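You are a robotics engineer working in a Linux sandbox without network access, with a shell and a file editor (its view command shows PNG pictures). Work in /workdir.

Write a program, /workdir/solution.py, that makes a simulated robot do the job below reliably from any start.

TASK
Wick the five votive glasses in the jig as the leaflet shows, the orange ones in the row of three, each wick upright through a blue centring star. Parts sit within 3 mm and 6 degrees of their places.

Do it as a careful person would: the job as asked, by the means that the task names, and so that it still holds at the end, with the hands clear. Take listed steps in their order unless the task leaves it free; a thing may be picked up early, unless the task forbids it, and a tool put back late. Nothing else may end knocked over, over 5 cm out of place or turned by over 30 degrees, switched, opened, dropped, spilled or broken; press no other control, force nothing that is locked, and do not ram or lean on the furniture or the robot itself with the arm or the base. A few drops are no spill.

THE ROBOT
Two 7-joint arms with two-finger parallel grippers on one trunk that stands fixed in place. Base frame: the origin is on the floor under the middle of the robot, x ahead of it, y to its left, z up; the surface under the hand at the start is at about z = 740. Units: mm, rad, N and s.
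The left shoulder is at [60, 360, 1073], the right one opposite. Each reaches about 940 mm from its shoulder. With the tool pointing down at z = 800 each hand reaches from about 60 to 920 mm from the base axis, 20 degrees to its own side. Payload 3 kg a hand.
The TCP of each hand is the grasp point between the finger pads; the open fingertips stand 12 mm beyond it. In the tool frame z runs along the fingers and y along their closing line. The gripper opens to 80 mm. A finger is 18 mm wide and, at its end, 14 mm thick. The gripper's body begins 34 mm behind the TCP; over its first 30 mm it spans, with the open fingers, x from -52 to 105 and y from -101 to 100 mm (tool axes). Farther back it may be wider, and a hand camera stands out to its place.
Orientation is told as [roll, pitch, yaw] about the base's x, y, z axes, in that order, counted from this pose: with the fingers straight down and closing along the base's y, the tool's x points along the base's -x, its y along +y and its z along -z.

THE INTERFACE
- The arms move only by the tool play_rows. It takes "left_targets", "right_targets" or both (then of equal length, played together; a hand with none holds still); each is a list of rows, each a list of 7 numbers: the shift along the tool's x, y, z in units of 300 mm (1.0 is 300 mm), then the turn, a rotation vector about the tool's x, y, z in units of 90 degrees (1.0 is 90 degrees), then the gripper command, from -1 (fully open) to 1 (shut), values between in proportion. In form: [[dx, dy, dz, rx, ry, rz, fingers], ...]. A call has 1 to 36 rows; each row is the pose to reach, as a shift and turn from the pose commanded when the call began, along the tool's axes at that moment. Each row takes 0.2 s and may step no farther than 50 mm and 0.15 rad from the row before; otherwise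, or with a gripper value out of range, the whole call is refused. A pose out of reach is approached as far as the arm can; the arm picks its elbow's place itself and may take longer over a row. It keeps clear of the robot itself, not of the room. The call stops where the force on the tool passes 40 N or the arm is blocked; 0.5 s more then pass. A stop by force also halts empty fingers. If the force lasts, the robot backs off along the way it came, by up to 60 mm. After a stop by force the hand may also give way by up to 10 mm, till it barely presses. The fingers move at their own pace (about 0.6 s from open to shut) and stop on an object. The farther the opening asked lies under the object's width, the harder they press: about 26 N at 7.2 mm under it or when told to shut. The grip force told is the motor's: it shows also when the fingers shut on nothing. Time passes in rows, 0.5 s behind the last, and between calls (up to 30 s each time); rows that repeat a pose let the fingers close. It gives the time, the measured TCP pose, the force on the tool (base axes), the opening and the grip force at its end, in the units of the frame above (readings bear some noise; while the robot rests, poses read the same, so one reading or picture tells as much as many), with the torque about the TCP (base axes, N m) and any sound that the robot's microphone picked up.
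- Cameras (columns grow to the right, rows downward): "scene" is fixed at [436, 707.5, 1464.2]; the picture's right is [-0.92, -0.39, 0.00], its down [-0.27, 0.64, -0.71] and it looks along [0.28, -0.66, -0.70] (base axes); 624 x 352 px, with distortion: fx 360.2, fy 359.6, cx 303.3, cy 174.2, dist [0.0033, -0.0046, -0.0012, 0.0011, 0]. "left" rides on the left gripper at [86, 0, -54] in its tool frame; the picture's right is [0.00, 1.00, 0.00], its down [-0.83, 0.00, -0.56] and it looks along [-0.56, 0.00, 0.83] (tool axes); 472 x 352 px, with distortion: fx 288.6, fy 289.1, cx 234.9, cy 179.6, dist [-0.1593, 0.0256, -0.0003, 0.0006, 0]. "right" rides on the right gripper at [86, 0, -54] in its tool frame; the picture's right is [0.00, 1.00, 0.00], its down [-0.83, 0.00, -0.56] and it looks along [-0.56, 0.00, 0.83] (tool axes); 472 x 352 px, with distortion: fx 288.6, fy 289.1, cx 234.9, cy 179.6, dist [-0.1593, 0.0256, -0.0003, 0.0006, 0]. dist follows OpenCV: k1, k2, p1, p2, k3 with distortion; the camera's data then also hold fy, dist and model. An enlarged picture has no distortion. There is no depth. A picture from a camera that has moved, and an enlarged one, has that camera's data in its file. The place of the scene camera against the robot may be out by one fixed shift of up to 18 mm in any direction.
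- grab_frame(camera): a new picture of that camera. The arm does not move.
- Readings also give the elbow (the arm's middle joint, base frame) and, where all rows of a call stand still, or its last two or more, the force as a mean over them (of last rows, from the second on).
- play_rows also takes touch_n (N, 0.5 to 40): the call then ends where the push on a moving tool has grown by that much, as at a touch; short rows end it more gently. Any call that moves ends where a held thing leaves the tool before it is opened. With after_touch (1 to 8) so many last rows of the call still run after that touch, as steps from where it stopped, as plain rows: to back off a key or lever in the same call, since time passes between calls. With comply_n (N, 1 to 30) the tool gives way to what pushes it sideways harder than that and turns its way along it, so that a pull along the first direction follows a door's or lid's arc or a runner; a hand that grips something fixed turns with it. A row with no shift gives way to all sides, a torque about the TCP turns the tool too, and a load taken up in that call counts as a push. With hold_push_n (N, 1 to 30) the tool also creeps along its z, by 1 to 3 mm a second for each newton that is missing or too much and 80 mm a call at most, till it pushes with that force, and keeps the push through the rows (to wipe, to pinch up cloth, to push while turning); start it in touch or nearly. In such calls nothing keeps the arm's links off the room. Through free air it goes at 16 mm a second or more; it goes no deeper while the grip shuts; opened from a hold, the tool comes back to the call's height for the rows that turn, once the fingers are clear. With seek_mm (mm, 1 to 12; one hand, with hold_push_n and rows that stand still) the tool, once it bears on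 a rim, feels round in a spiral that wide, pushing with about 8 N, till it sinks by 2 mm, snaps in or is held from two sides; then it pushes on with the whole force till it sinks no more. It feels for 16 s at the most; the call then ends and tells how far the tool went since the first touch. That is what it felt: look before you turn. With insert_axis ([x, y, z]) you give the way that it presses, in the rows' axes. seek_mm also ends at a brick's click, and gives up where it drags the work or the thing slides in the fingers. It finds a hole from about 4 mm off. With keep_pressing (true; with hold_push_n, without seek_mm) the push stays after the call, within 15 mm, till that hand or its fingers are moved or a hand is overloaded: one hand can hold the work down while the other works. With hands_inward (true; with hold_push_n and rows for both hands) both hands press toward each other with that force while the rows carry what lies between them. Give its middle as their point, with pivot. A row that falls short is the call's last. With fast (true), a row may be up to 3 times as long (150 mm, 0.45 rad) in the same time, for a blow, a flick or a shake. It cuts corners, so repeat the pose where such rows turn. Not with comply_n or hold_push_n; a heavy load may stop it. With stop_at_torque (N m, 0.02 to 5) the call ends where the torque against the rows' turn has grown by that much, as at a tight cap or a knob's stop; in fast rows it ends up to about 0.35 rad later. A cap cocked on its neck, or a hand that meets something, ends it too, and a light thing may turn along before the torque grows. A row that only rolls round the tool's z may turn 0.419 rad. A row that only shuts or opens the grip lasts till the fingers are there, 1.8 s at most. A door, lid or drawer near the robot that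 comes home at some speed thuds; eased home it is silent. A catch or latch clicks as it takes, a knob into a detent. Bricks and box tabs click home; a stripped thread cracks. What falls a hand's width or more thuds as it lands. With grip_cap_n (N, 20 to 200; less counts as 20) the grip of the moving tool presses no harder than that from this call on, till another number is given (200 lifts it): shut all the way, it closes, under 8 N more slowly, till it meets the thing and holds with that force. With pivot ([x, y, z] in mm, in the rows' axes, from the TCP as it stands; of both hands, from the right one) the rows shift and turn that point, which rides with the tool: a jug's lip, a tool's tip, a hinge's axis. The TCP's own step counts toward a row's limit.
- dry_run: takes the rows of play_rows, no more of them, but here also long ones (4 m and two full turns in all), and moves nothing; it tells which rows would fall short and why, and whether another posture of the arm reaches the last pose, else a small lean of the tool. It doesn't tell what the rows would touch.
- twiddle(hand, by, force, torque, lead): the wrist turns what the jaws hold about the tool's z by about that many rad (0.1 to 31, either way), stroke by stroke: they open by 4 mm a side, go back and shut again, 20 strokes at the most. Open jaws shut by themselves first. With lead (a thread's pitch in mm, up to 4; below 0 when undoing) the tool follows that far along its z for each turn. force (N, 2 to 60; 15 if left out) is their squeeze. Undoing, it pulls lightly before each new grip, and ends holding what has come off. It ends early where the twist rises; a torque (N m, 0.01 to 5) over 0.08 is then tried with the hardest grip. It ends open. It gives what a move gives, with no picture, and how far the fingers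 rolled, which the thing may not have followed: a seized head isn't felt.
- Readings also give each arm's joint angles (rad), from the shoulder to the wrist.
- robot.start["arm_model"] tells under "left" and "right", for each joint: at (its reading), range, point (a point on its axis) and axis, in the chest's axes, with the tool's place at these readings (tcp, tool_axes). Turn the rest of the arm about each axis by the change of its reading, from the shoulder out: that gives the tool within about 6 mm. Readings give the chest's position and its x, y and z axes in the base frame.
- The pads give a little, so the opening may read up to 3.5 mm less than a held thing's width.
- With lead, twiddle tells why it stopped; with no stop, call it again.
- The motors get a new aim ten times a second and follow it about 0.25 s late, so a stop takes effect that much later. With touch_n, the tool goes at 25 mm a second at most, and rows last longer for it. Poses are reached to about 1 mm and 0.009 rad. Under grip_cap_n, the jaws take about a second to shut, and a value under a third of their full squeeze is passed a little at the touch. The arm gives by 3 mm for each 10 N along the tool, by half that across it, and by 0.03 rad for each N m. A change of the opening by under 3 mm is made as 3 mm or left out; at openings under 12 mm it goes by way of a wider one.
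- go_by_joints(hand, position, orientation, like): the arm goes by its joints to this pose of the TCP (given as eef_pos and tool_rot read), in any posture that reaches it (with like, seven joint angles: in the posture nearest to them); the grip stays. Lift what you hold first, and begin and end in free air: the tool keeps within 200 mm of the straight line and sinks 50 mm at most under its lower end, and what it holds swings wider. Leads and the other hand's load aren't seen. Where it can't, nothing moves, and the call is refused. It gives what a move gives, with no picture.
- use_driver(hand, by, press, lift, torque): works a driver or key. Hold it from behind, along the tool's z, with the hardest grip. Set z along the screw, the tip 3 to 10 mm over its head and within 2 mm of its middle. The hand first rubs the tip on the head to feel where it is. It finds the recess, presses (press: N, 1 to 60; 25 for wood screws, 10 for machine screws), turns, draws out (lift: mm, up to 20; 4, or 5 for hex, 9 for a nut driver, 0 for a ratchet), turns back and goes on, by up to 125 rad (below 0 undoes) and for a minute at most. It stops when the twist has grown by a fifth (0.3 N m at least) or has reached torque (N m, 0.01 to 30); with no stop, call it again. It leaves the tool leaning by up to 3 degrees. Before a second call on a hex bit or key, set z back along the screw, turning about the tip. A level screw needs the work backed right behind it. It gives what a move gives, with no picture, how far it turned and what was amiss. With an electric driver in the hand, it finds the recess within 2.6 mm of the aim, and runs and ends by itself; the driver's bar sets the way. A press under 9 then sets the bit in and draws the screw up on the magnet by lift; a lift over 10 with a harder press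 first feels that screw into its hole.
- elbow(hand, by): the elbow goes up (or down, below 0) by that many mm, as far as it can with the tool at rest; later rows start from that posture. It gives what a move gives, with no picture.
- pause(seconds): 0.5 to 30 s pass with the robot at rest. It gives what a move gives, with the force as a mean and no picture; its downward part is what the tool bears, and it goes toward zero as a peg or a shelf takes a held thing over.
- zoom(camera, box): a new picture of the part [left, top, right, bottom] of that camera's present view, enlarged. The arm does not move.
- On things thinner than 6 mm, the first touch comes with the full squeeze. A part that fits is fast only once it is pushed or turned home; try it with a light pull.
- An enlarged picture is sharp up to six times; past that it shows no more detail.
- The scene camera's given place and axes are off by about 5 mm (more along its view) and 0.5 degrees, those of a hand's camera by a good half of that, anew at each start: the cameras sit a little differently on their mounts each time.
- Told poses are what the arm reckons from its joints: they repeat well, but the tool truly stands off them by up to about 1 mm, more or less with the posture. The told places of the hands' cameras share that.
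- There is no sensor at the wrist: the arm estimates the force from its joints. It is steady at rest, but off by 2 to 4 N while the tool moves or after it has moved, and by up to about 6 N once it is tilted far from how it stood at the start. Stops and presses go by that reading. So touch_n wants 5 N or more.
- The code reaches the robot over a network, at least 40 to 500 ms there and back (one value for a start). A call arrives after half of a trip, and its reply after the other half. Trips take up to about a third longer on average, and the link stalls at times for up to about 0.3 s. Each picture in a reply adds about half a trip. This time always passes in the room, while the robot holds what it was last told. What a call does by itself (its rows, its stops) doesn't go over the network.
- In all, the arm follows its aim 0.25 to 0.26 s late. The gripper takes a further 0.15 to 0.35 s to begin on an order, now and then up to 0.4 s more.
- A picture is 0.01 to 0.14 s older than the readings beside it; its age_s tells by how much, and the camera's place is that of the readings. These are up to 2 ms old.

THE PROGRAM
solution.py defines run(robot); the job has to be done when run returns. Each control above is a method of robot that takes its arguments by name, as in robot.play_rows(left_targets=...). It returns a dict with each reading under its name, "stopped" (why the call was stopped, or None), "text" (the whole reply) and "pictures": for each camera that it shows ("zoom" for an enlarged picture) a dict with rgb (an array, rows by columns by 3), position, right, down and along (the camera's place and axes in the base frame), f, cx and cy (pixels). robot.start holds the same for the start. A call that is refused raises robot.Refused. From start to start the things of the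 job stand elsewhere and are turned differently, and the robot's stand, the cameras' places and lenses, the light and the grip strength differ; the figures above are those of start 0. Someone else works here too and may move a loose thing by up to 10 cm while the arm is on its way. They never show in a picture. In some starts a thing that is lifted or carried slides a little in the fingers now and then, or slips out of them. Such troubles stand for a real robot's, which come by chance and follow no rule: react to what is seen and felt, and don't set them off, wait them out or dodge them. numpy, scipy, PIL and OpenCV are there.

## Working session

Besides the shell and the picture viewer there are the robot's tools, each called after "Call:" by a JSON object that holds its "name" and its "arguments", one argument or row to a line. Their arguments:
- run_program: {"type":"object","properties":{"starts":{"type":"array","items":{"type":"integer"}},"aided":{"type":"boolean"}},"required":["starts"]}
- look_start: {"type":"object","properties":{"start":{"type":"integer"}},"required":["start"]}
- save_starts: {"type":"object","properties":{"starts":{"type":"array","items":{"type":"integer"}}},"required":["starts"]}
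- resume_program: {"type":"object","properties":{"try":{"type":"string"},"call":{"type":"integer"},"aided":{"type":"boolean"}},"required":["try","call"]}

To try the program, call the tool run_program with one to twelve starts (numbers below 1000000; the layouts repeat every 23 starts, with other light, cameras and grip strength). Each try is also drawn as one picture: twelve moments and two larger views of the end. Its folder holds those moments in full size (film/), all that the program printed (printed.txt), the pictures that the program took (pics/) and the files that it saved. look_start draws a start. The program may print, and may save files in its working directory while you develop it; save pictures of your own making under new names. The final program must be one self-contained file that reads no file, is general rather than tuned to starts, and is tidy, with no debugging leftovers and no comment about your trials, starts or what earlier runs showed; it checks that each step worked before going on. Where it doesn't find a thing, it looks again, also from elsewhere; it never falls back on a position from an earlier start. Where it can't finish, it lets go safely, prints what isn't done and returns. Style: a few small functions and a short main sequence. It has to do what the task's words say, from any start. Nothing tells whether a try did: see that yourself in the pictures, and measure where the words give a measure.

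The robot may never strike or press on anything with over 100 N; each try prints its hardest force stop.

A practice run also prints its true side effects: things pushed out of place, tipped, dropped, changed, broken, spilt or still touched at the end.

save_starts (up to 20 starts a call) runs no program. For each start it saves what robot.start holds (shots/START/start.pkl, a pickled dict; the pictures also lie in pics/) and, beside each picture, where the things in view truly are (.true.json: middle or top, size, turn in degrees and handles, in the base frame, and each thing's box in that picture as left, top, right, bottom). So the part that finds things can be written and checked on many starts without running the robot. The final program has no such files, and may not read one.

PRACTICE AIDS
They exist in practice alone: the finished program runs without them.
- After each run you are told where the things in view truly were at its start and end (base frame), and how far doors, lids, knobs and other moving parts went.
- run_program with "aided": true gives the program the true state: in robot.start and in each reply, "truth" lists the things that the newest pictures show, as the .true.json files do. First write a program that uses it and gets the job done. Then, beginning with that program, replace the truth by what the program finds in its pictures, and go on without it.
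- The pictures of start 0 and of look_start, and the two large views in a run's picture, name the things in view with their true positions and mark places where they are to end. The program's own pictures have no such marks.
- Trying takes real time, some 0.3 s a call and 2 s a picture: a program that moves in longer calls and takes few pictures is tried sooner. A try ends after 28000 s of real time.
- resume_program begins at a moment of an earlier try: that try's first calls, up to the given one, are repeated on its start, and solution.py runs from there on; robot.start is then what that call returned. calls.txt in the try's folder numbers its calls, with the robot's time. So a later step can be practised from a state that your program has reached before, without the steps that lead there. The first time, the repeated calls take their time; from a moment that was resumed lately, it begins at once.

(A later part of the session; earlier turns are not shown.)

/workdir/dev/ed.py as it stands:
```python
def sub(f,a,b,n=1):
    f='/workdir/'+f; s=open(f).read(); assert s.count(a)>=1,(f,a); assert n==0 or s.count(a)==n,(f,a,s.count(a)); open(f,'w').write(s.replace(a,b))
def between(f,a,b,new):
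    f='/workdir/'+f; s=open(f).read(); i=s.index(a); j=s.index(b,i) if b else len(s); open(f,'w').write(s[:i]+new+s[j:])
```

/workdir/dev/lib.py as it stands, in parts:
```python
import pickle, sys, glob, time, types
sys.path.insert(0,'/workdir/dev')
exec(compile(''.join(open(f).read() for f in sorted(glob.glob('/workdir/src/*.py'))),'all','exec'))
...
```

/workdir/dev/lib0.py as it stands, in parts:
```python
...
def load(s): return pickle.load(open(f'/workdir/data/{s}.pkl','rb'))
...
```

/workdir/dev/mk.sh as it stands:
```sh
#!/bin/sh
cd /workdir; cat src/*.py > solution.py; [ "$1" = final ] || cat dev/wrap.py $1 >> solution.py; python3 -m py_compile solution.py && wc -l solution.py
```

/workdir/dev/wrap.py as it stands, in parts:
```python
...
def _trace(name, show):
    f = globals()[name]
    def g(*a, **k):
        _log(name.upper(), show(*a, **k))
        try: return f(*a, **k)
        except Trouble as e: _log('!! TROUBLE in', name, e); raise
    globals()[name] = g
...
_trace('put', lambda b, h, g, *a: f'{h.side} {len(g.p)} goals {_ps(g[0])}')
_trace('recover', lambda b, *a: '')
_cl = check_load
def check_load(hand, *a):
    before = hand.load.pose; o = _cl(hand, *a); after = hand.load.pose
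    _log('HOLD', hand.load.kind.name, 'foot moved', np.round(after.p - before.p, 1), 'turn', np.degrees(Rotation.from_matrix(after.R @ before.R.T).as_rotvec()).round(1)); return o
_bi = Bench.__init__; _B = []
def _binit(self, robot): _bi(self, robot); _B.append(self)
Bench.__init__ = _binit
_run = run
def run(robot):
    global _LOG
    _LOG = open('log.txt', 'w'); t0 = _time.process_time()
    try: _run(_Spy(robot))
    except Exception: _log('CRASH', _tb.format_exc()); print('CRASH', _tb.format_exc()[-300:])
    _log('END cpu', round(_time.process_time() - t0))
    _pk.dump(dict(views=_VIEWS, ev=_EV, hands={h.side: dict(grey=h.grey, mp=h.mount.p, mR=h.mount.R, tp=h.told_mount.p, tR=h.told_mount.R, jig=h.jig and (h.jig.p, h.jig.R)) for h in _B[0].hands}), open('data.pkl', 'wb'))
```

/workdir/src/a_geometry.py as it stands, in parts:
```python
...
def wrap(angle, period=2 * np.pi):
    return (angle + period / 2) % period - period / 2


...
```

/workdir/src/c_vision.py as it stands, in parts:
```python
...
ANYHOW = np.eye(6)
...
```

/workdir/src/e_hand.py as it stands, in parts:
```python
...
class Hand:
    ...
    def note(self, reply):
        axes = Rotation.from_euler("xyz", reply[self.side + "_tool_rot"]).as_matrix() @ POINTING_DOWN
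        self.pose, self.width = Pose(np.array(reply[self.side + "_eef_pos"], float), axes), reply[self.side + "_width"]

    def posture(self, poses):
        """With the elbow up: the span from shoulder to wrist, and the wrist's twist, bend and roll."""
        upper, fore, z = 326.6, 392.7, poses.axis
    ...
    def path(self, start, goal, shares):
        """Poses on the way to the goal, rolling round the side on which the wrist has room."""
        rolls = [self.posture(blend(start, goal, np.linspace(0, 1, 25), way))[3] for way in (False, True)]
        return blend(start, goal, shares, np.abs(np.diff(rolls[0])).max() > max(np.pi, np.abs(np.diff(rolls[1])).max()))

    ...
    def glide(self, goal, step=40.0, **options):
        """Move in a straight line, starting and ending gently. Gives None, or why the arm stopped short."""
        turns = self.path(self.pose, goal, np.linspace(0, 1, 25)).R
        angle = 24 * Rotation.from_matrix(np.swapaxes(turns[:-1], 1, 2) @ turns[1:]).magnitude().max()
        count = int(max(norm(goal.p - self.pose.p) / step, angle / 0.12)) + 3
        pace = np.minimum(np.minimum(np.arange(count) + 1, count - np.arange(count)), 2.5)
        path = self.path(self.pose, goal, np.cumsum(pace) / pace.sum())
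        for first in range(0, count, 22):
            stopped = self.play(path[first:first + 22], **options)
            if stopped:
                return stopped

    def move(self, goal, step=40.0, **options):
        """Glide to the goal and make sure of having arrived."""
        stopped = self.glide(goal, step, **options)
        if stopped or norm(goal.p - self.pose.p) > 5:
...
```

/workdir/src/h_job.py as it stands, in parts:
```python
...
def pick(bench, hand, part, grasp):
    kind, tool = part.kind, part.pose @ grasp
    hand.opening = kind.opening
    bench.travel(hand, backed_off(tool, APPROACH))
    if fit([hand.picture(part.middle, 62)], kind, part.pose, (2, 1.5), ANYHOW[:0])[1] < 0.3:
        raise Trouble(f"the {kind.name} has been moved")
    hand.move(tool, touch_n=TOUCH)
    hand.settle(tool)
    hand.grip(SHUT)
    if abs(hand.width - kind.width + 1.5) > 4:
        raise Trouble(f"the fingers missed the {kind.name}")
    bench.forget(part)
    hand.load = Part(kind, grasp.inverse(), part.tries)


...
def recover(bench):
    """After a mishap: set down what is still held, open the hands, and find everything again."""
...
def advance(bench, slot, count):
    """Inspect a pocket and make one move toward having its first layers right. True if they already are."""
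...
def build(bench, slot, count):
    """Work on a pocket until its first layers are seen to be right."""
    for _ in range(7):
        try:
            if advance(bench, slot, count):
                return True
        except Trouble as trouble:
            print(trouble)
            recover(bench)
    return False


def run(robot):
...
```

```bash
cd /workdir && cat > /tmp/e3.py <<'EOF'
import sys; sys.path.insert(0,'/workdir/dev')
from ed import *
sub('src/e_hand.py', """reply[self.side + "_width"]

""", """reply[self.side + "_width"]
        self.swivel = reply[self.side + "_joint angles"][2]

""")
sub('src/e_hand.py', """            if stopped:
                return stopped

""", """            if stopped:
                return stopped
            if abs(self.swivel) > 0.45 and not options:
                self.note(self.robot.elbow(hand=self.side, by=100))

""")
sub('src/h_job.py', "(2, 1.5), ANYHOW[:0])[1] < 0.3", "(3, 1.5), ANYHOW[:2])[1] < 0.3")
sub('src/h_job.py', """    for _ in range(7):
        try:
            if advance(bench, slot, count):
                return True
        except Trouble as trouble:
            print(trouble)
            recover(bench)
    return False
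""", """    for _ in range(7):
        try:
            if advance(bench, slot, count):
                return True
        except Trouble as trouble:
            print(trouble)
            raise
            recover(bench)
    return False
""")
EOF
python3 /tmp/e3.py; dev/mk.sh
```

```text
1076 solution.py
```

Call:
{"name": "run_program", "arguments": {
  "starts": [1],
  "aided": true
}}

```text
start 1: the program ran to its end; ended at 91 s after 53 calls; force stops 0; side effects: none; picture: runs/010_start1/film.png
truly, at the start (base frame, mm): wicking jig middle [656.0, 122.0, 755.0], turned -7.0 degrees; votive glass middle [808.0, 323.0, 784.0], turned 8.0 degrees; votive wick middle [808.0, -83.0, 792.0], turned 90.0 degrees; wick centring star middle [745.0, -43.0, 761.0], turned -115.0 degrees; votive glass middle [739.0, 451.0, 784.0], turned -166.0 degrees; votive wick middle [808.0, -129.0, 792.0], turned 90.0 degrees; wick centring star middle [653.0, -88.0, 764.0], turned 87.0 degrees; votive glass middle [654.0, 299.0, 784.0], turned -106.0 degrees; votive wick middle [808.0, -175.0, 792.0], turned 90.0 degrees; wick centring star middle [705.0, -220.0, 765.0], turned 168.0 degrees; votive glass middle [657.0, 545.0, 777.0], turned 134.0 degrees; votive wick middle [808.0, -221.0, 792.0], turned 90.0 degrees; wick centring star middle [526.0, -48.0, 750.0], turned -1.0 degrees; votive glass middle [636.0, 428.0, 784.0], turned -115.0 degrees; votive wick middle [808.0, -267.0, 792.0], turned 90.0 degrees; wick centring star middle [634.0, -215.0, 764.0], turned -90.0 degrees
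truly, at the end (base frame, mm): wicking jig middle [656.0, 122.0, 755.0], turned -7.0 degrees; votive glass middle [808.0, 323.0, 784.0], turned 8.0 degrees; votive wick middle [808.0, -83.0, 792.0], turned 90.0 degrees; wick centring star middle [745.0, -43.0, 761.0], turned -115.0 degrees; votive glass middle [739.0, 451.0, 784.0], turned -166.0 degrees; votive wick middle [808.0, -129.0, 792.0], turned 90.0 degrees; wick centring star middle [653.0, -88.0, 764.0], turned 87.0 degrees; votive glass middle [719.0, 337.0, 784.0], turned -108.0 degrees; votive wick middle [808.0, -175.0, 792.0], turned 90.0 degrees; wick centring star middle [705.0, -220.0, 765.0], turned 168.0 degrees; votive glass middle [657.0, 545.0, 777.0], turned 134.0 degrees; votive wick middle [808.0, -221.0, 792.0], turned 90.0 degrees; wick centring star middle [526.0, -48.0, 750.0], turned -1.0 degrees; votive glass middle [636.0, 428.0, 784.0], turned -115.0 degrees; votive wick middle [808.0, -267.0, 792.0], turned 90.0 degrees; wick centring star middle [634.0, -215.0, 764.0], turned -90.0 degrees
the orange glass has been moved
CRASH k(bench, hand, part, grasp)
    ~~~~^^^^^^^^^^^^^^^^^^^^^^^^^^
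  File "solution.py", line 1055, in g
    try: return f(*a, **k)
                ~^^^^^^^^^
  File "solution.py", line 891, in pick
    raise Trouble(f"the {kind.name} has been moved")
<run_path>.Trouble: the orange glass has been moved
```

```bash
cd /workdir && cat > dev/lg <<'EOF'
#!/bin/sh
# lg run [from-pattern]
cut -c1-250 /workdir/runs/$1/log.txt | sed -e 's/ q \[[^]]*\]//' -e 's/  */ /g' -e 's/\[ /[/g' -e 's/\. / /g' -e 's/\.\]/]/g' | sed -n "/${2:-ADVANCE}/,\$p"
EOF
chmod +x dev/lg; dev/lg 010_start1 | head -20
python3 - <<'EOF'
import pickle
D=pickle.load(open('/workdir/runs/010_start1/data.pkl','rb'))
for v in D['views'][-5:]:
    print(v['call'],[ (t.get('middle')) for t in v['truth'] if 'glass' in str(t.get('name',t))] if isinstance(v['truth'],list) else v['truth'])
print(D['views'][-1]['truth'])
EOF
```

```text
[41 63s] ADVANCE slot 0 count 1
[42 73s]  play l 6 [582.9, 189.2, 907.9] [0 6 -120] w 80.0 F [0.3, -0.3, 2.0] 
[44 77s]  play l 16 [546.0, 185.0, 907.1] [-0 6 -30] w 80.0 F [1.8, -0.5, 1.0] 
[45 77s] fit#32 jig v [18, 19] [655.6 121.7 740 ] ax[0 0 100] yaw-7.1 d [-0.1 0 0 ] q0.92
[45 77s] recognise#33 orange glass v [18, 19] [567.3 167.7 759.1] ax[-1.7 -2.5 100 ] yaw-15.9 d [0.6 -1.2 1.9] q0.16
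[46 79s]  play l 6 [630.0, 308.5, 915.9] [-0 6 -15] w 80.0 F [-1.3, -0.5, 1.1] 
[48 83s]  play l 16 [664.1, 322.4, 915.4] [0 6 -105] w 80.0 F [-0.2, 0.6, 1.0] 
[50 86s]  play l 11 [705.0, 308.7, 908.3] [0 -6 -165] w 80.0 F [0.2, -1.5, 1.4] 
[51 86s] recognise#34 orange glass v [20, 21, 22] [653.9 298.6 754.1] ax[0.2 0 100 ] yaw63.0 d [0.1 0.6 1 ] q0.95
[51 86s] PICK left orange glass [653.9 298.6 754.1] ax[0.2 0 100 ] yaw63.0 tool [654 298.7 796.1] ax[-0.2 -0 -100 ] yaw123.0 theta 0
[52 91s]  play l 18 [653.4, 298.3, 840.9] [-0 0 -57] w 72.0 F [-0.2, -1.1, 1.9] 
[53 91s] fit#35 orange glass v [23] [652.8 295.4 754.1] ax[0.2 0 100 ] yaw63.0 d [-1.1 -3.2 0 ] q0.05
[53 91s] !! TROUBLE in pick the orange glass has been moved
[53 91s] !! TROUBLE in advance the orange glass has been moved
[53 91s] CRASH Traceback (most recent call last):
 File "solution.py", line 1073, in run
 try: _run(_Spy(robot))
 ~~~~^^^^^^^^^^^^^
 File "solution.py", line 1004, in run
 build(bench, slot, count)
45 [None, None, None, None, None]
47 [None, None, None, None, None]
49 [None, None, None, None, None]
51 [None, None, None, None, None]
53 [None, None, None, None, None]
[{'name': 'wicking jig', 'centre': [656.0, 122.0, 755.0], 'size': [280.0, 160.0, 30.0], 'yaw': -7.0, 'tilt': 0, 'foot_top_z': [740.0, 770.0]}, {'name': 'votive glass', 'centre': [808.0, 323.0, 784.0], 'size': [50.0, 50.0, 60.0], 'yaw': 8.0, 'tilt': 0, 'foot_top_z': [754.0, 814.0]}, {'name': 'votive wick', 'centre': [808.0, -83.0, 792.0], 'size': [20.0, 20.0, 82.0], 'yaw': 90.0, 'tilt': 0, 'foot_top_z': [751.0, 833.0]}, {'name': 'wick centring star', 'centre': [745.0, -43.0, 761.0], 'size': [54.0, 47.0, 21.0], 'yaw': -115.0, 'tilt': 20, 'foot_top_z': [739.0, 782.0]}, {'name': 'votive glass', 'centre': [739.0, 451.0, 784.0], 'size':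 [50.0, 50.0, 60.0], 'yaw': -166.0, 'tilt': 0, 'foot_top_z': [754.0, 814.0]}, {'name': 'votive wick', 'centre': [808.0, -129.0, 792.0], 'size': [20.0, 20.0, 82.0], 'yaw': 90.0, 'tilt': 0, 'foot_top_z': [751.0, 833.0]}, {'name': 'wick centring star', 'centre': [653.0, -88.0, 764.0], 'size': [54.0, 47.0, 21.0], 'yaw': 87.0, 'tilt': 0, 'foot_top_z': [754.0, 775.0]}, {'name': 'votive glass', 'centre': [719.0, 337.0, 784.0], 'size': [50.0, 50.0, 60.0], 'yaw': -108.0, 'tilt': 0, 'foot_top_z': [754.0, 814.0]}, {'name': 'votive wick', 'centre': [808.0, -175.0, 792.0], 'size': [20.0, 20.0, 82.0], 'yaw': 90.0, 'tilt': 0, 'foot_top_z': [751.0, 833.0]}, {'name': 'wick centring star', 'centre': [705.0, -220.0, 765.0], 'size': [54.0, 47.0, 21.0], 'yaw': 168.0, 'tilt': 0, 'foot_top_z': [754.0, 775.0]}, {'name': 'votive glass', 'centre': [657.0, 545.0, 777.0], 'size': [50.0, 50.0, 60.0], 'yaw': 134.0, 'tilt': 27, 'foot_top_z': [735.0, 820.0]}, {'name': 'votive wick', 'centre': [808.0, -221.0, 792.0], 'size': [20.0, 20.0, 82.0], 'yaw': 90.0, 'tilt': 0, 'foot_top_z': [751.0, 833.0]}, {'name': 'wick centring star', 'centre': [526.0, -48.0, 750.0], 'size': [54.0, 47.0, 21.0], 'yaw': -1.0, 'tilt': 0, 'foot_top_z': [740.0, 761.0]}, {'name': 'votive glass', 'centre': [636.0, 428.0, 784.0], 'size': [50.0, 50.0, 60.0], 'yaw': -115.0, 'tilt': 0, 'foot_top_z': [754.0, 814.0]}, {'name': 'votive wick', 'centre': [808.0, -267.0, 792.0], 'size': [20.0, 20.0, 82.0], 'yaw': 90.0, 'tilt': 0, 'foot_top_z': [751.0, 833.0]}, {'name': 'wick centring star', 'centre': [634.0, -215.0, 764.0], 'size': [54.0, 47.0, 21.0], 'yaw': -90.0, 'tilt': 0, 'foot_top_z': [754.0, 775.0]}]
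```

```bash
cd /workdir && cat > /tmp/e4.py <<'EOF'
import sys; sys.path.insert(0,'/workdir/dev')
from ed import *
sub('src/h_job.py', "            raise\n", "")
sub('dev/wrap.py', "_trace('recover', lambda b, *a: '')\n", """_trace('recover', lambda b, *a: '')
_rec = recover; _NREC = [0]
def recover(*a):
    _NREC[0] += 1
    if _NREC[0] > _MAXREC: raise RuntimeError('too many recoveries')
    return _rec(*a)
_MAXREC = 2
""")
sub('dev/wrap.py', "print('CRASH', _tb.format_exc()[-300:])", "print('CRASH', _tb.format_exc()[-120:])")
EOF
python3 /tmp/e4.py; dev/mk.sh
```

```text
1081 solution.py
```

Call:
{"name": "run_program", "arguments": {
  "starts": [1,3],
  "aided": true
}}

```text
start 1: the program ran to its end; ended at 440 s after 282 calls; force stops 0; side effects: none; picture: runs/011_start1/film.png
truly, at the start (base frame, mm): wicking jig middle [656.0, 122.0, 755.0], turned -7.0 degrees; votive glass middle [808.0, 323.0, 784.0], turned 8.0 degrees; votive wick middle [808.0, -83.0, 792.0], turned 90.0 degrees; wick centring star middle [745.0, -43.0, 761.0], turned -115.0 degrees; votive glass middle [739.0, 451.0, 784.0], turned -166.0 degrees; votive wick middle [808.0, -129.0, 792.0], turned 90.0 degrees; wick centring star middle [653.0, -88.0, 764.0], turned 87.0 degrees; votive glass middle [654.0, 299.0, 784.0], turned -106.0 degrees; votive wick middle [808.0, -175.0, 792.0], turned 90.0 degrees; wick centring star middle [705.0, -220.0, 765.0], turned 168.0 degrees; votive glass middle [657.0, 545.0, 777.0], turned 134.0 degrees; votive wick middle [808.0, -221.0, 792.0], turned 90.0 degrees; wick centring star middle [526.0, -48.0, 750.0], turned -1.0 degrees; votive glass middle [636.0, 428.0, 784.0], turned -115.0 degrees;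 votive wick middle [808.0, -267.0, 792.0], turned 90.0 degrees; wick centring star middle [634.0, -215.0, 764.0], turned -90.0 degrees
truly, at the end (base frame, mm): wicking jig middle [656.0, 122.0, 755.0], turned -7.0 degrees; votive glass middle [754.0, 146.0, 786.0], turned -49.0 degrees; votive wick middle [808.0, -83.0, 792.0], turned 90.0 degrees; wick centring star middle [745.0, -43.0, 761.0], turned -115.0 degrees; votive glass middle [661.0, 158.0, 786.0], turned 157.0 degrees; votive wick middle [808.0, -129.0, 792.0], turned 90.0 degrees; wick centring star middle [653.0, -88.0, 764.0], turned 87.0 degrees; votive glass middle [567.0, 169.0, 786.0], turned -122.0 degrees; votive wick middle [808.0, -175.0, 792.0], turned 90.0 degrees; wick centring star middle [705.0, -220.0, 765.0], turned 168.0 degrees; votive glass middle [657.0, 546.0, 777.0], turned 134.0 degrees; votive wick middle [808.0, -221.0, 792.0], turned 90.0 degrees; wick centring star middle [526.0, -48.0, 750.0], turned -1.0 degrees; votive glass middle [499.0, -109.0, 770.0], turned -159.0 degrees; votive wick middle [808.0, -267.0, 792.0], turned 90.0 degrees; wick centring star middle [634.0, -215.0, 764.0], turned -90.0 degrees
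the green glass is not where it was seen
the green glass did not go down all the way
the green glass has been moved
CRASH any recoveries')
                           ^^^^^^^^^^^^^^^^^^^^^^^^^^^^^^^^^^^^^^^^^
RuntimeError: too many recoveries

start 3: the program ran to its end; ended at 273 s after 163 calls; force stops 0; side effects: none; picture: runs/011_start3/film.png
truly, at the start (base frame, mm): wicking jig middle [662.0, 83.0, 755.0], turned 1.0 degrees; votive glass middle [690.0, 305.0, 784.0], turned -36.0 degrees; votive wick middle [758.0, -83.0, 792.0], turned 90.0 degrees; wick centring star middle [674.0, -100.0, 764.0], turned -90.0 degrees; votive glass middle [622.0, 584.0, 765.0], turned 5.0 degrees; votive wick middle [758.0, -129.0, 792.0], turned 90.0 degrees; wick centring star middle [674.0, -175.0, 765.0], turned -90.0 degrees; votive glass middle [608.0, 225.0, 765.0], turned -174.0 degrees; votive wick middle [758.0, -175.0, 792.0], turned 90.0 degrees; wick centring star middle [674.0, -250.0, 764.0], turned -90.0 degrees; votive glass middle [603.0, 446.0, 784.0], turned -24.0 degrees; votive wick middle [758.0, -221.0, 792.0], turned 90.0 degrees; wick centring star middle [584.0, -135.0, 764.0], turned -90.0 degrees; votive glass middle [496.0, 428.0, 777.0], turned -8.0 degrees; votive wick middle [758.0, -267.0, 792.0], turned 90.0 degrees; wick centring star middle [593.0, -231.0, 764.0], turned -136.0 degrees
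truly, at the end (base frame, mm): wicking jig middle [662.0, 83.0, 755.0], turned 1.0 degrees; votive glass middle [567.0, 118.0, 786.0], turned -63.0 degrees; votive wick middle [758.0, -83.0, 792.0], turned 90.0 degrees; wick centring star middle [674.0, -100.0, 764.0], turned -90.0 degrees; votive glass middle [662.0, 119.0, 786.0], turned -103.0 degrees; votive wick middle [758.0, -129.0, 792.0], turned 90.0 degrees; wick centring star middle [674.0, -175.0, 765.0], turned -90.0 degrees; votive glass middle [440.0, 60.0, 770.0], turned -164.0 degrees; votive wick middle [758.0, -175.0, 792.0], turned 90.0 degrees; wick centring star middle [674.0, -250.0, 764.0], turned -90.0 degrees; votive glass middle [603.0, 446.0, 784.0], turned -24.0 degrees; votive wick middle [758.0, -221.0, 792.0], turned 90.0 degrees; wick centring star middle [584.0, -135.0, 764.0], turned -90.0 degrees; votive glass middle [496.0, 428.0, 777.0], turned -8.0 degrees; votive wick middle [758.0, -267.0, 792.0], turned 90.0 degrees; wick centring star middle [593.0, -231.0, 764.0], turned -136.0 degrees
the right hand stopped short: stopped in row 16 (right hand): the arm was blocked (forearm on something outside); the commanded pose is now the measured one
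CRASH d in row 3 (right hand): the arm was blocked (forearm on something outside); the commanded pose is now the measured one
```

```bash
cd /workdir && dev/lg 011_start3 | grep -v 'recognise.*\(wick\|star\)' | cut -c1-200 | sed -n '1,140p'
```

```text
[41 60s] ADVANCE slot 0 count 1
[42 70s]  play l 6 [583.1, 143.8, 916.7] [0 6 -120] w 80.0 F [-0.4, 0.6, 2.9] 
[44 74s]  play l 16 [542.9, 132.9, 915.6] [-0 6 -30] w 80.0 F [-0.1, 0.0, 1.2] 
[45 74s] fit#32 jig v [18, 19] [663.1 83.5 740 ] ax[0 0 100] yaw1.1 d [0.3 -0.5 0 ] q0.85
[45 74s] recognise#33 orange glass v [18, 19] [568.8 118.3 761.1] ax[4.6 -7.5 99.6] yaw-7.6 d [0.4 0.7 3.9] q0.17
[46 76s]  play l 8 [662.7, 313.6, 923.5] [0 6 -15] w 80.0 F [0.2, 2.4, 1.3] 
[48 80s]  play l 16 [698.7, 334.1, 925.2] [0 6 -105] w 80.0 F [-0.2, 0.7, 1.4] 
[50 83s]  play l 11 [745.7, 320.0, 915.1] [-0 -6 -165] w 80.0 F [1.0, 0.8, 0.4] 
[51 83s] recognise#34 orange glass v [20, 21, 22] [690.4 306.2 754.9] ax[-0.3 0.1 100 ] yaw73.7 d [-0 0.6 1.9] q0.94
[51 83s] PICK left orange glass [690.4 306.2 754.9] ax[-0.3 0.1 100 ] yaw73.7 tool [690.3 306.3 796.9] ax[0.3 -0.1 -100 ] yaw133.7 theta 0
[52 88s]  play l 20 [690.0, 306.0, 841.9] [-0 -0 -46] w 72.0 F [0.5, 0.6, 2.3] 
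[53 88s] fit#35 orange glass v [23] [690.4 306.1 754.9] ax[-0.3 0.1 100 ] yaw73.7 d [-0.1 -0.1 0 ] q0.91
[54 91s]  play l 4 [690.5, 305.8, 796.9] [0 -0 -46] w 72.0 F [0.5, 1.7, 2.1] {'touch_n': 9.0} 
[55 92s]  play l 3 [690.4, 305.9, 797.0] [0 -0 -46] w 48.9 F [0.6, 1.8, 2.0] 
[55 92s] PUT left 24 goals [568.4 117.6 757.2] ax[0 0 100] yaw1.1
[56 94s]  play l 4 [690.3, 306.3, 843.2] [0 -0 -46] w 48.9 F [1.4, 0.0, 1.1] 
[57 96s]  play l 8 [568.0, 117.6, 844.0] [0 -0 -74] w 48.9 F [1.6, 0.2, -0.1] 
[58 97s]  play l 3 [567.9, 117.8, 823.2] [0 0 -74] w 48.9 F [0.3, 1.1, 0.9] 
[59 97s] fit#36 orange glass v [24] [568.2 117.5 779.9] ax[-0.2 -0.8 100 ] yaw45.7 d [0.1 -0.3 -1.3] q0.83
[59 97s] fit#37 orange glass v [24] [568.2 117.3 780 ] ax[-0.6 0.6 100 ] yaw45.7 d [-2.6 9.5 -2.5] q0.81
[59 97s] fit#38 orange glass v [24] [568.2 117.5 780 ] ax[-0.2 -0.8 100 ] yaw45.7 d [2.9 -10.3 -2.5] q0.77
[59 97s] HOLD orange glass foot moved [-0.3 -0 1.3] turn [-0 0.4 -0 ]
[60 99s]  play l 3 [568.6, 118.4, 825.1] [-0 -0 -74] w 48.9 F [0.7, 0.9, 0.1] 
[61 101s]  play l 11 [568.5, 118.3, 799.7] [0 -1 -74] w 48.9 F [0.8, 1.4, 0.1] {'touch_n': 9.0} 
[62 103s]  play l 3 [568.5, 118.3, 799.6] [0 -1 -74] w 61.9 F [1.0, 1.5, 1.3] 
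[62 103s] ADVANCE slot 0 count 1
[63 104s]  play l 4 [568.6, 118.4, 840.7] [0 -1 -74] w 61.9 F [1.2, 0.3, 1.0] 
[64 106s]  play l 3 [568.6, 118.3, 840.6] [0 -1 -74] w 61.9 F [1.2, 0.2, 1.1] 
[65 107s]  play l 4 [568.5, 117.8, 801.1] [0 -1 -74] w 61.9 F [0.1, 1.1, 0.8] 
[66 108s]  play l 4 [568.6, 118.3, 841.5] [-0 -1 -74] w 79.8 F [1.4, 0.9, 1.2] 
[67 110s]  play l 5 [560.6, 146.1, 916.4] [0 6 -75] w 79.8 F [0.6, 1.1, 0.7] 
[69 114s]  play l 16 [539.2, 110.8, 915.9] [0 6 15] w 79.8 F [1.1, 0.9, 2.0] 
[70 114s] fit#39 jig v [25, 26] [663.4 83.9 740 ] ax[0 0 100] yaw1.1 d [0.6 -0.1 0 ] q0.64
[70 114s] recognise#40 orange glass v [25, 26] [569.4 117.6 757.5] ax[-1.9 1.1 100 ] yaw-26.8 d [0.6 -0.4 0.3] q0.69
[70 114s] ADVANCE slot 1 count 1
[71 116s]  play l 5 [633.7, 112.1, 915.4] [0 6 15] w 79.8 F [0.4, -0.4, 2.2] 
[73 120s]  play l 16 [654.2, 148.0, 917.3] [0 6 -75] w 79.8 F [0.5, 0.4, 2.4] 
[74 120s] fit#41 jig v [27, 28] [663.4 83.9 740 ] ax[0 0 100] yaw1.1 d [0.6 0 0 ] q0.87
[74 120s] recognise#42 orange glass v [27, 28] [660.7 121.6 766.9] ax[9.4 -2.1 99.5] yaw-13.8 d [-2 1.7 9.7] q0.15
[75 123s]  play l 14 [596.7, 601.9, 903.5] [-0 6 -30] w 79.8 F [1.6, 1.2, 2.4] 
[77 127s]  play l 16 [607.8, 560.6, 903.8] [0 5 60] w 79.8 F [0.9, 1.5, 0.9] 
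[79 132s]  play l 22 [630.1, 599.8, 904.2] [2 2 -79] w 79.8 F [0.0, 1.7, 2.7] 
[80 134s]  play l 7 [636.2, 612.5, 904.2] [0 6 -120] w 79.8 F [0.5, 0.7, 2.3] 
[81 134s] recognise#43 orange glass v [29, 30, 31] [625.2 555 767.8] ax[-9.6 99.5 -1.6] yaw6.3 d [-0.2 -1.7 7.8] q0.99
[81 134s] PICK left orange glass [625.2 555 767.8] ax[-9.6 99.5 -1.6] yaw6.3 tool [621.2 596.8 767.1] ax[3 -51.3 -85.8] yaw96.2 theta 60
[82 138s]  play l 10 [619.9, 619.5, 820.1] [-2 -31 -84] w 71.8 F [2.6, 0.8, 0.8] 
[83 139s]  play l 3 [620.3, 620.1, 806.2] [-1 -31 -84] w 71.8 F [1.7, 1.1, 1.1] 
[84 139s] fit#44 orange glass v [32] [624.8 555.3 767.8] ax[-9.6 99.5 -1.6] yaw6.3 d [-0.4 0.3 0 ] q0.73
[85 142s]  play l 4 [620.9, 596.2, 767.0] [-1 -31 -84] w 71.8 F [2.6, 1.1, 1.5] {'touch_n': 9.0} 
[86 142s]  play l 1 [621.5, 596.6, 767.3] [-2 -31 -84] w 71.8 F [1.9, 0.9, 0.7] 
[87 144s]  play l 3 [621.4, 596.9, 767.4] [-2 -31 -84] w 49.6 F [1.8, 1.1, 0.7] 
[87 144s] PUT left 144 goals [440 220 740] ax[0 0 100] yaw0.0
[88 146s]  play l 5 [620.4, 597.2, 868.8] [-2 -31 -84] w 49.6 F [2.4, 1.0, -0.9] 
[89 150s]  play l 21 [441.3, -99.8, 871.2] [0 60 -135] w 49.6 F [0.7, 3.6, 2.0] 
[90 152s]  play l 4 [440.0, -100.5, 793.8] [0 60 -135] w 49.6 F [0.8, 3.2, 2.1] 
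[91 152s] fit#45 orange glass v [33] [442.3 -98.3 750.7] ax[-2.7 -2.5 99.9] yaw-90.0 d [2.2 2.2 -1.1] q0.72
[91 152s] fit#46 orange glass v [33] [438.8 -101.8 751.3] ax[3.9 4.2 99.8] yaw-90.0 d [6.1 6.1 -1.8] q0.72
[91 152s] fit#47 orange glass v [33] [446.7 -93.9 751.6] ax[-11.2 -10.9 98.8] yaw-89.7 d [-0.7 -0.7 -1.5] q0.68
[91 152s] HOLD orange glass foot moved [0.6 -0 3.3] turn [-0 2.1 -0 ]
[92 153s]  play l 3 [439.1, -101.4, 795.1] [0 58 -135] w 49.6 F [0.3, 3.0, 1.7] 
[93 155s]  play l 7 [438.7, -101.0, 782.8] [0 58 -135] w 49.6 F [1.0, 2.0, 5.5] {'touch_n': 9.0} 
[94 157s]  play l 3 [438.5, -100.7, 781.9] [0 58 -135] w 61.5 F [1.2, 3.6, 3.6] 
[94 157s] ADVANCE slot 1 count 1
[95 158s]  play l 4 [438.1, -100.9, 826.2] [0 58 -135] w 61.5 F [0.4, 3.4, 3.0] 
[96 159s]  play l 3 [439.1, -100.0, 826.0] [0 58 -135] w 61.5 F [0.0, 3.4, 2.6] 
[97 161s]  play l 4 [438.9, -101.2, 782.6] [0 58 -135] w 61.5 F [0.4, 2.4, 3.6] 
[98 162s]  play l 4 [438.1, -101.1, 832.3] [0 58 -135] w 79.6 F [1.5, 3.0, 3.0] 
[99 166s]  play l 16 [647.9, 145.0, 915.7] [0 6 -60] w 79.6 F [0.3, 1.0, 2.1] 
[101 170s]  play l 16 [688.0, 134.1, 916.1] [0 6 -150] w 79.6 F [1.5, 1.5, 2.9] 
[102 170s] fit#48 jig v [34, 35] [662.7 83.5 740 ] ax[0 0 100] yaw1.1 d [-0 -0.4 0 ] q0.84
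[102 170s] recognise#49 orange glass v [34, 35] [662 121.8 762 ] ax[0.4 -27.2 96.2] yaw4.8 d [-0 2.3 4.8] q0.18
[103 173s]  play l 11 [468.9, -100.3, 913.0] [-0 5 180] w 79.6 F [-0.6, 1.4, 2.0] 
[105 176s]  play l 14 [455.4, -44.7, 902.2] [-0 -6 -105] w 79.6 F [0.7, 1.6, 1.2] 
[107 180s]  play l 13 [414.2, -84.7, 911.0] [0 6 -30] w 79.6 F [0.5, 1.6, 1.5] 
[108 180s] recognise#50 orange glass v [36, 37, 38] [440.4 -99.6 741 ] ax[-0.1 -0 100 ] yaw13.5 d [0.4 0.4 1 ] q0.89
[108 180s] PICK left orange glass [440.4 -99.6 741 ] ax[-0.1 -0 100 ] yaw13.5 tool [440.3 -99.6 783 ] ax[0.1 0 -100 ] yaw88.5 theta 0
[109 183s]  play l 11 [439.7, -100.1, 828.0] [0 0 -92] w 71.6 F [1.1, 1.6, 1.7] 
[110 183s] fit#51 orange glass v [39] [440.1 -99.7 741 ] ax[-0.1 -0 100 ] yaw13.5 d [-0.3 -0 0 ] q0.93
[111 186s]  play l 4 [441.1, -100.0, 783.2] [-0 -0 -92] w 71.6 F [1.4, 1.0, 2.2] {'touch_n': 9.0} 
[112 186s]  play l 1 [440.0, -99.2, 783.2] [0 0 -92] w 71.6 F [1.3, 1.3, 1.8] 
[113 187s]  play l 1 [440.6, -100.0, 782.6] [0 0 -92] w 71.6 F [0.8, 1.4, 1.1] 
[114 190s]  play l 3 [440.6, -100.1, 783.0] [0 0 -92] w 49.8 F [1.0, 1.1, 1.0] 
[114 190s] PUT left 24 goals [662 119.5 757.2] ax[0 0 100] yaw1.1
[115 191s]  play l 5 [440.4, -99.0, 871.3] [0 0 -92] w 49.8 F [1.3, 1.4, 0.5] 
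[116 194s]  play l 10 [662.6, 119.3, 872.0] [0 -0 -59] w 49.8 F [1.2, 0.4, 0.0] 
[117 195s]  play l 4 [661.6, 119.1, 823.2] [-0 -0 -59] w 49.8 F [-0.2, -0.3, 1.2] 
[118 195s] fit#52 orange glass v [40] [660.9 120.2 780.5] ax[4.3 -7 99.7] yaw46.2 d [-0.7 1.2 -0.7] q0.74
[118 195s] fit#53 orange glass v [40] [662.2 118 780.5] ax[-2.9 5 99.8] yaw46.2 d [-4.8 7.9 -2.1] q0.77
[118 195s] fit#54 orange glass v [40] [661.4 119.4 780.4] ax[2.1 -3.2 99.9] yaw46.2 d [5.1 -8.5 -2.1] q0.77
[118 195s] HOLD orange glass foot moved [0.5 0 0.8] turn [-0 2.3 0 ]
[119 196s]  play l 3 [661.2, 119.7, 824.7] [-0 -2 -59] w 49.8 F [1.9, 1.0, 0.9] 
[120 197s]  play l 1 [661.3, 121.1, 824.7] [0 -2 -59] w 49.8 F [2.5, 0.8, 1.3] 
[121 198s]  play l 1 [661.9, 120.5, 823.9] [0 -2 -59] w 49.8 F [2.1, 0.8, 0.9] 
[122 201s]  play l 11 [661.8, 120.5, 799.8] [0 -2 -59] w 49.8 F [1.6, 0.6, 3.7] {'touch_n': 9.0} 
[123 202s]  play l 3 [661.3, 120.5, 799.5] [0 -3 -59] w 61.7 F [2.0, 1.1, 2.1] 
[123 202s] ADVANCE slot 1 count 1
[124 204s]  play l 4 [661.0, 120.9, 841.5] [0 -3 -59] w 61.7 F [1.2, 0.1, 0.4] 
[125 205s]  play l 3 [661.7, 120.3, 841.4] [0 -3 -59] w 61.7 F [1.2, 0.1, 1.1] 
[126 206s]  play l 4 [661.1, 120.6, 800.2] [0 -3 -59] w 61.7 F [-0.1, 1.8, 2.1] 
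[127 208s]  play l 4 [661.2, 120.5, 843.3] [0 -3 -59] w 79.8 F [1.2, 1.1, 1.3] 
[128 209s]  play l 4 [647.8, 145.4, 915.5] [0 6 -60] w 79.8 F [0.3, 1.0, 1.7] 
[130 213s]  play l 16 [687.6, 134.3, 915.4] [-0 5 -150] w 79.8 F [1.0, 1.1, 1.2] 
[131 213s] fit#55 jig v [41, 42] [662.7 83.5 740 ] ax[0 0 100] yaw1.1 d [-0.1 -0.4 0 ] q0.71
[131 213s] recognise#56 orange glass v [41, 42] [662.1 120.3 757.5] ax[0 -0.7 100 ] yaw30.4 d [0.1 0.8 0.3] q0.70
[131 213s] ADVANCE slot 2 count 1
[132 216s]  play l 11 [756.0, 178.4, 907.9] [0 -6 -90] w 79.8 F [0.5, 0.6, 2.9] 
[134 220s]  play l 14 [727.6, 130.2, 916.9] [-0 6 -15] w 79.8 F [1.6, 0.9, 1.6] 
[135 220s] fit#57 jig v [43, 44] [663 83.5 740 ] ax[0 0 100] yaw1.1 d [0.2 -0.4 0 ] q0.71
[135 220s] recognise#58 orange glass v [43, 44] [759 121.8 753.5] ax[-22.1 -0.4 97.5] yaw40.2 d [2.7 0.5 -3.7] q0.15
[136 223s]  play l 13 [430.0, 398.2, 1081.6] [0 -0 0] w 79.8 F [0.6, 0.1, 0.8] 
[137 227s]  play r 18 [580.7, 176.3, 890.3] [0 -6 60] w 80.0 F [-0.8, -1.6, -1.9] 
[139 230s]  play r 11 [552.2, 226.0, 891.6] [-0 -6 -0] w 80.0 F [2.1, -1.1, -0.7] 
[141 236s]  play r 22 [591.8, 226.2, 900.2] [-12 6 141] w 80.0 F [-0.9, 0.2, -0.7] 
[142 237s]  elbo r 0 [592.1, 225.8, 900.0] [-12 6 141] w 80.0 F [0.9, 0.8, -2.3] {'hand': 'right', 'by': 100} 
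[143 240s]  play r 11 [610.3, 225.1, 903.6] [-0 17 -150] w 80.0 F [-0.1, 0.1, -2.6] 
[144 240s] recognise#59 orange glass v [45, 46, 47] [605.3 255 766 ] ax[9.6 -99.5 -0.2] yaw5.6 d [0.2 -0.2 1.4] q0.96
[144 240s] PICK right orange glass [605.3 255 766 ] ax[9.6 -99.5 -0.2] yaw5.6 tool [609.3 213.2 765.9] ax[5.7 35.1 -93.5] yaw-82.5 theta 70
[145 245s]  play r 20 [607.0, 197.4, 841.9] [-6 -20 97] w 72.0 F [0.4, 1.6, -0.7] 
[146 246s]  play r 3 [606.2, 198.0, 808.1] [-6 -20 98] w 72.0 F [-0.6, -0.4, -0.7] 
[147 246s] fit#60 orange glass v [48] [605.1 254 766 ] ax[9.6 -99.5 -0.2] yaw5.6 d [-0.1 -1 0 ] q0.90
[148 249s]  play r 4 [609.8, 213.0, 765.8] [-6 -20 97] w 72.0 F [-0.6, 0.6, 1.4] {'touch_n': 9.0} 
[149 250s]  play r 1 [608.9, 214.0, 765.8] [-6 -20 97] w 72.0 F [-0.4, 0.2, 1.6] 
[150 250s]  play r 1 [609.5, 212.2, 765.7] [-6 -20 98] w 72.0 F [-0.9, -0.2, 0.4] 
[151 252s]  play r 3 [609.3, 212.3, 765.7] [-6 -20 98] w 48.9 F [-1.1, -0.3, 0.2] 
[151 252s] PUT right 144 goals [440 220 740] ax[0 0 100] yaw0.0
[152 254s]  play r 5 [608.8, 212.7, 873.2] [-6 -20 98] w 48.9 F [1.5, -0.2, -0.7] 
[153 258s]  play r 16 [440.1, 59.5, 872.6] [-1 70 119] w 48.9 F [0.8, 0.5, -3.1] 
[154 259s]  play r 4 [440.2, 60.4, 794.2] [-1 70 119] w 48.9 F [-0.4, -0.7, -0.4] 
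[155 259s] fit#61 orange glass v [49] [440 61.3 751.8] ax[0.7 -2.3 100 ] yaw-30.0 d [-0.3 0.6 -0.4] q1.00
[155 259s] fit#62 orange glass v [49] [444.3 53.8 754.2] ax[-9.2 14.8 98.5] yaw-29.6 d [9.1 -15.8 0.6] q0.58
[155 259s] fit#63 orange glass v [49] [440.6 60.2 751.4] ax[-0.3 -0.6 100 ] yaw-30.0 d [-4.9 8.6 -2.1] q1.00
[155 259s] HOLD orange glass foot moved [-0.6 -0 -0.5] turn [0 -1.2 0 ]
[156 260s]  play r 3 [440.2, 60.0, 793.8] [1 71 121] w 48.9 F [-0.4, 2.1, -2.8] 
[157 261s]  play r 1 [439.2, 60.7, 794.7] [1 71 121] w 48.9 F [-0.4, 0.4, -4.0] 
[158 262s]  play r 1 [440.1, 60.0, 794.6] [-1 71 119] w 48.9 F [-0.7, 1.8, -4.4] 
[159 264s]  play r 7 [440.2, 59.7, 782.7] [1 71 121] w 48.9 F [0.5, 0.7, 2.6] {'touch_n': 9.0} 
[160 266s]  play r 3 [439.7, 59.7, 780.8] [1 71 120] w 61.9 F [1.2, 0.3, 0.0] 
[160 266s] ADVANCE slot 2 count 1
[161 267s]  play r 4 [440.0, 59.2, 846.7] [0 71 120] w 61.9 F [-1.0, 0.3, -2.8] 
[162 272s]  play r 22 [433.9, -235.8, 995.9] [-24 6 42] w 61.9 F [-0.5, -0.7, -1.3] STOP stopped in row 16 (right hand): the arm was blocked (forearm on something outside); the commanded pose is now t
```

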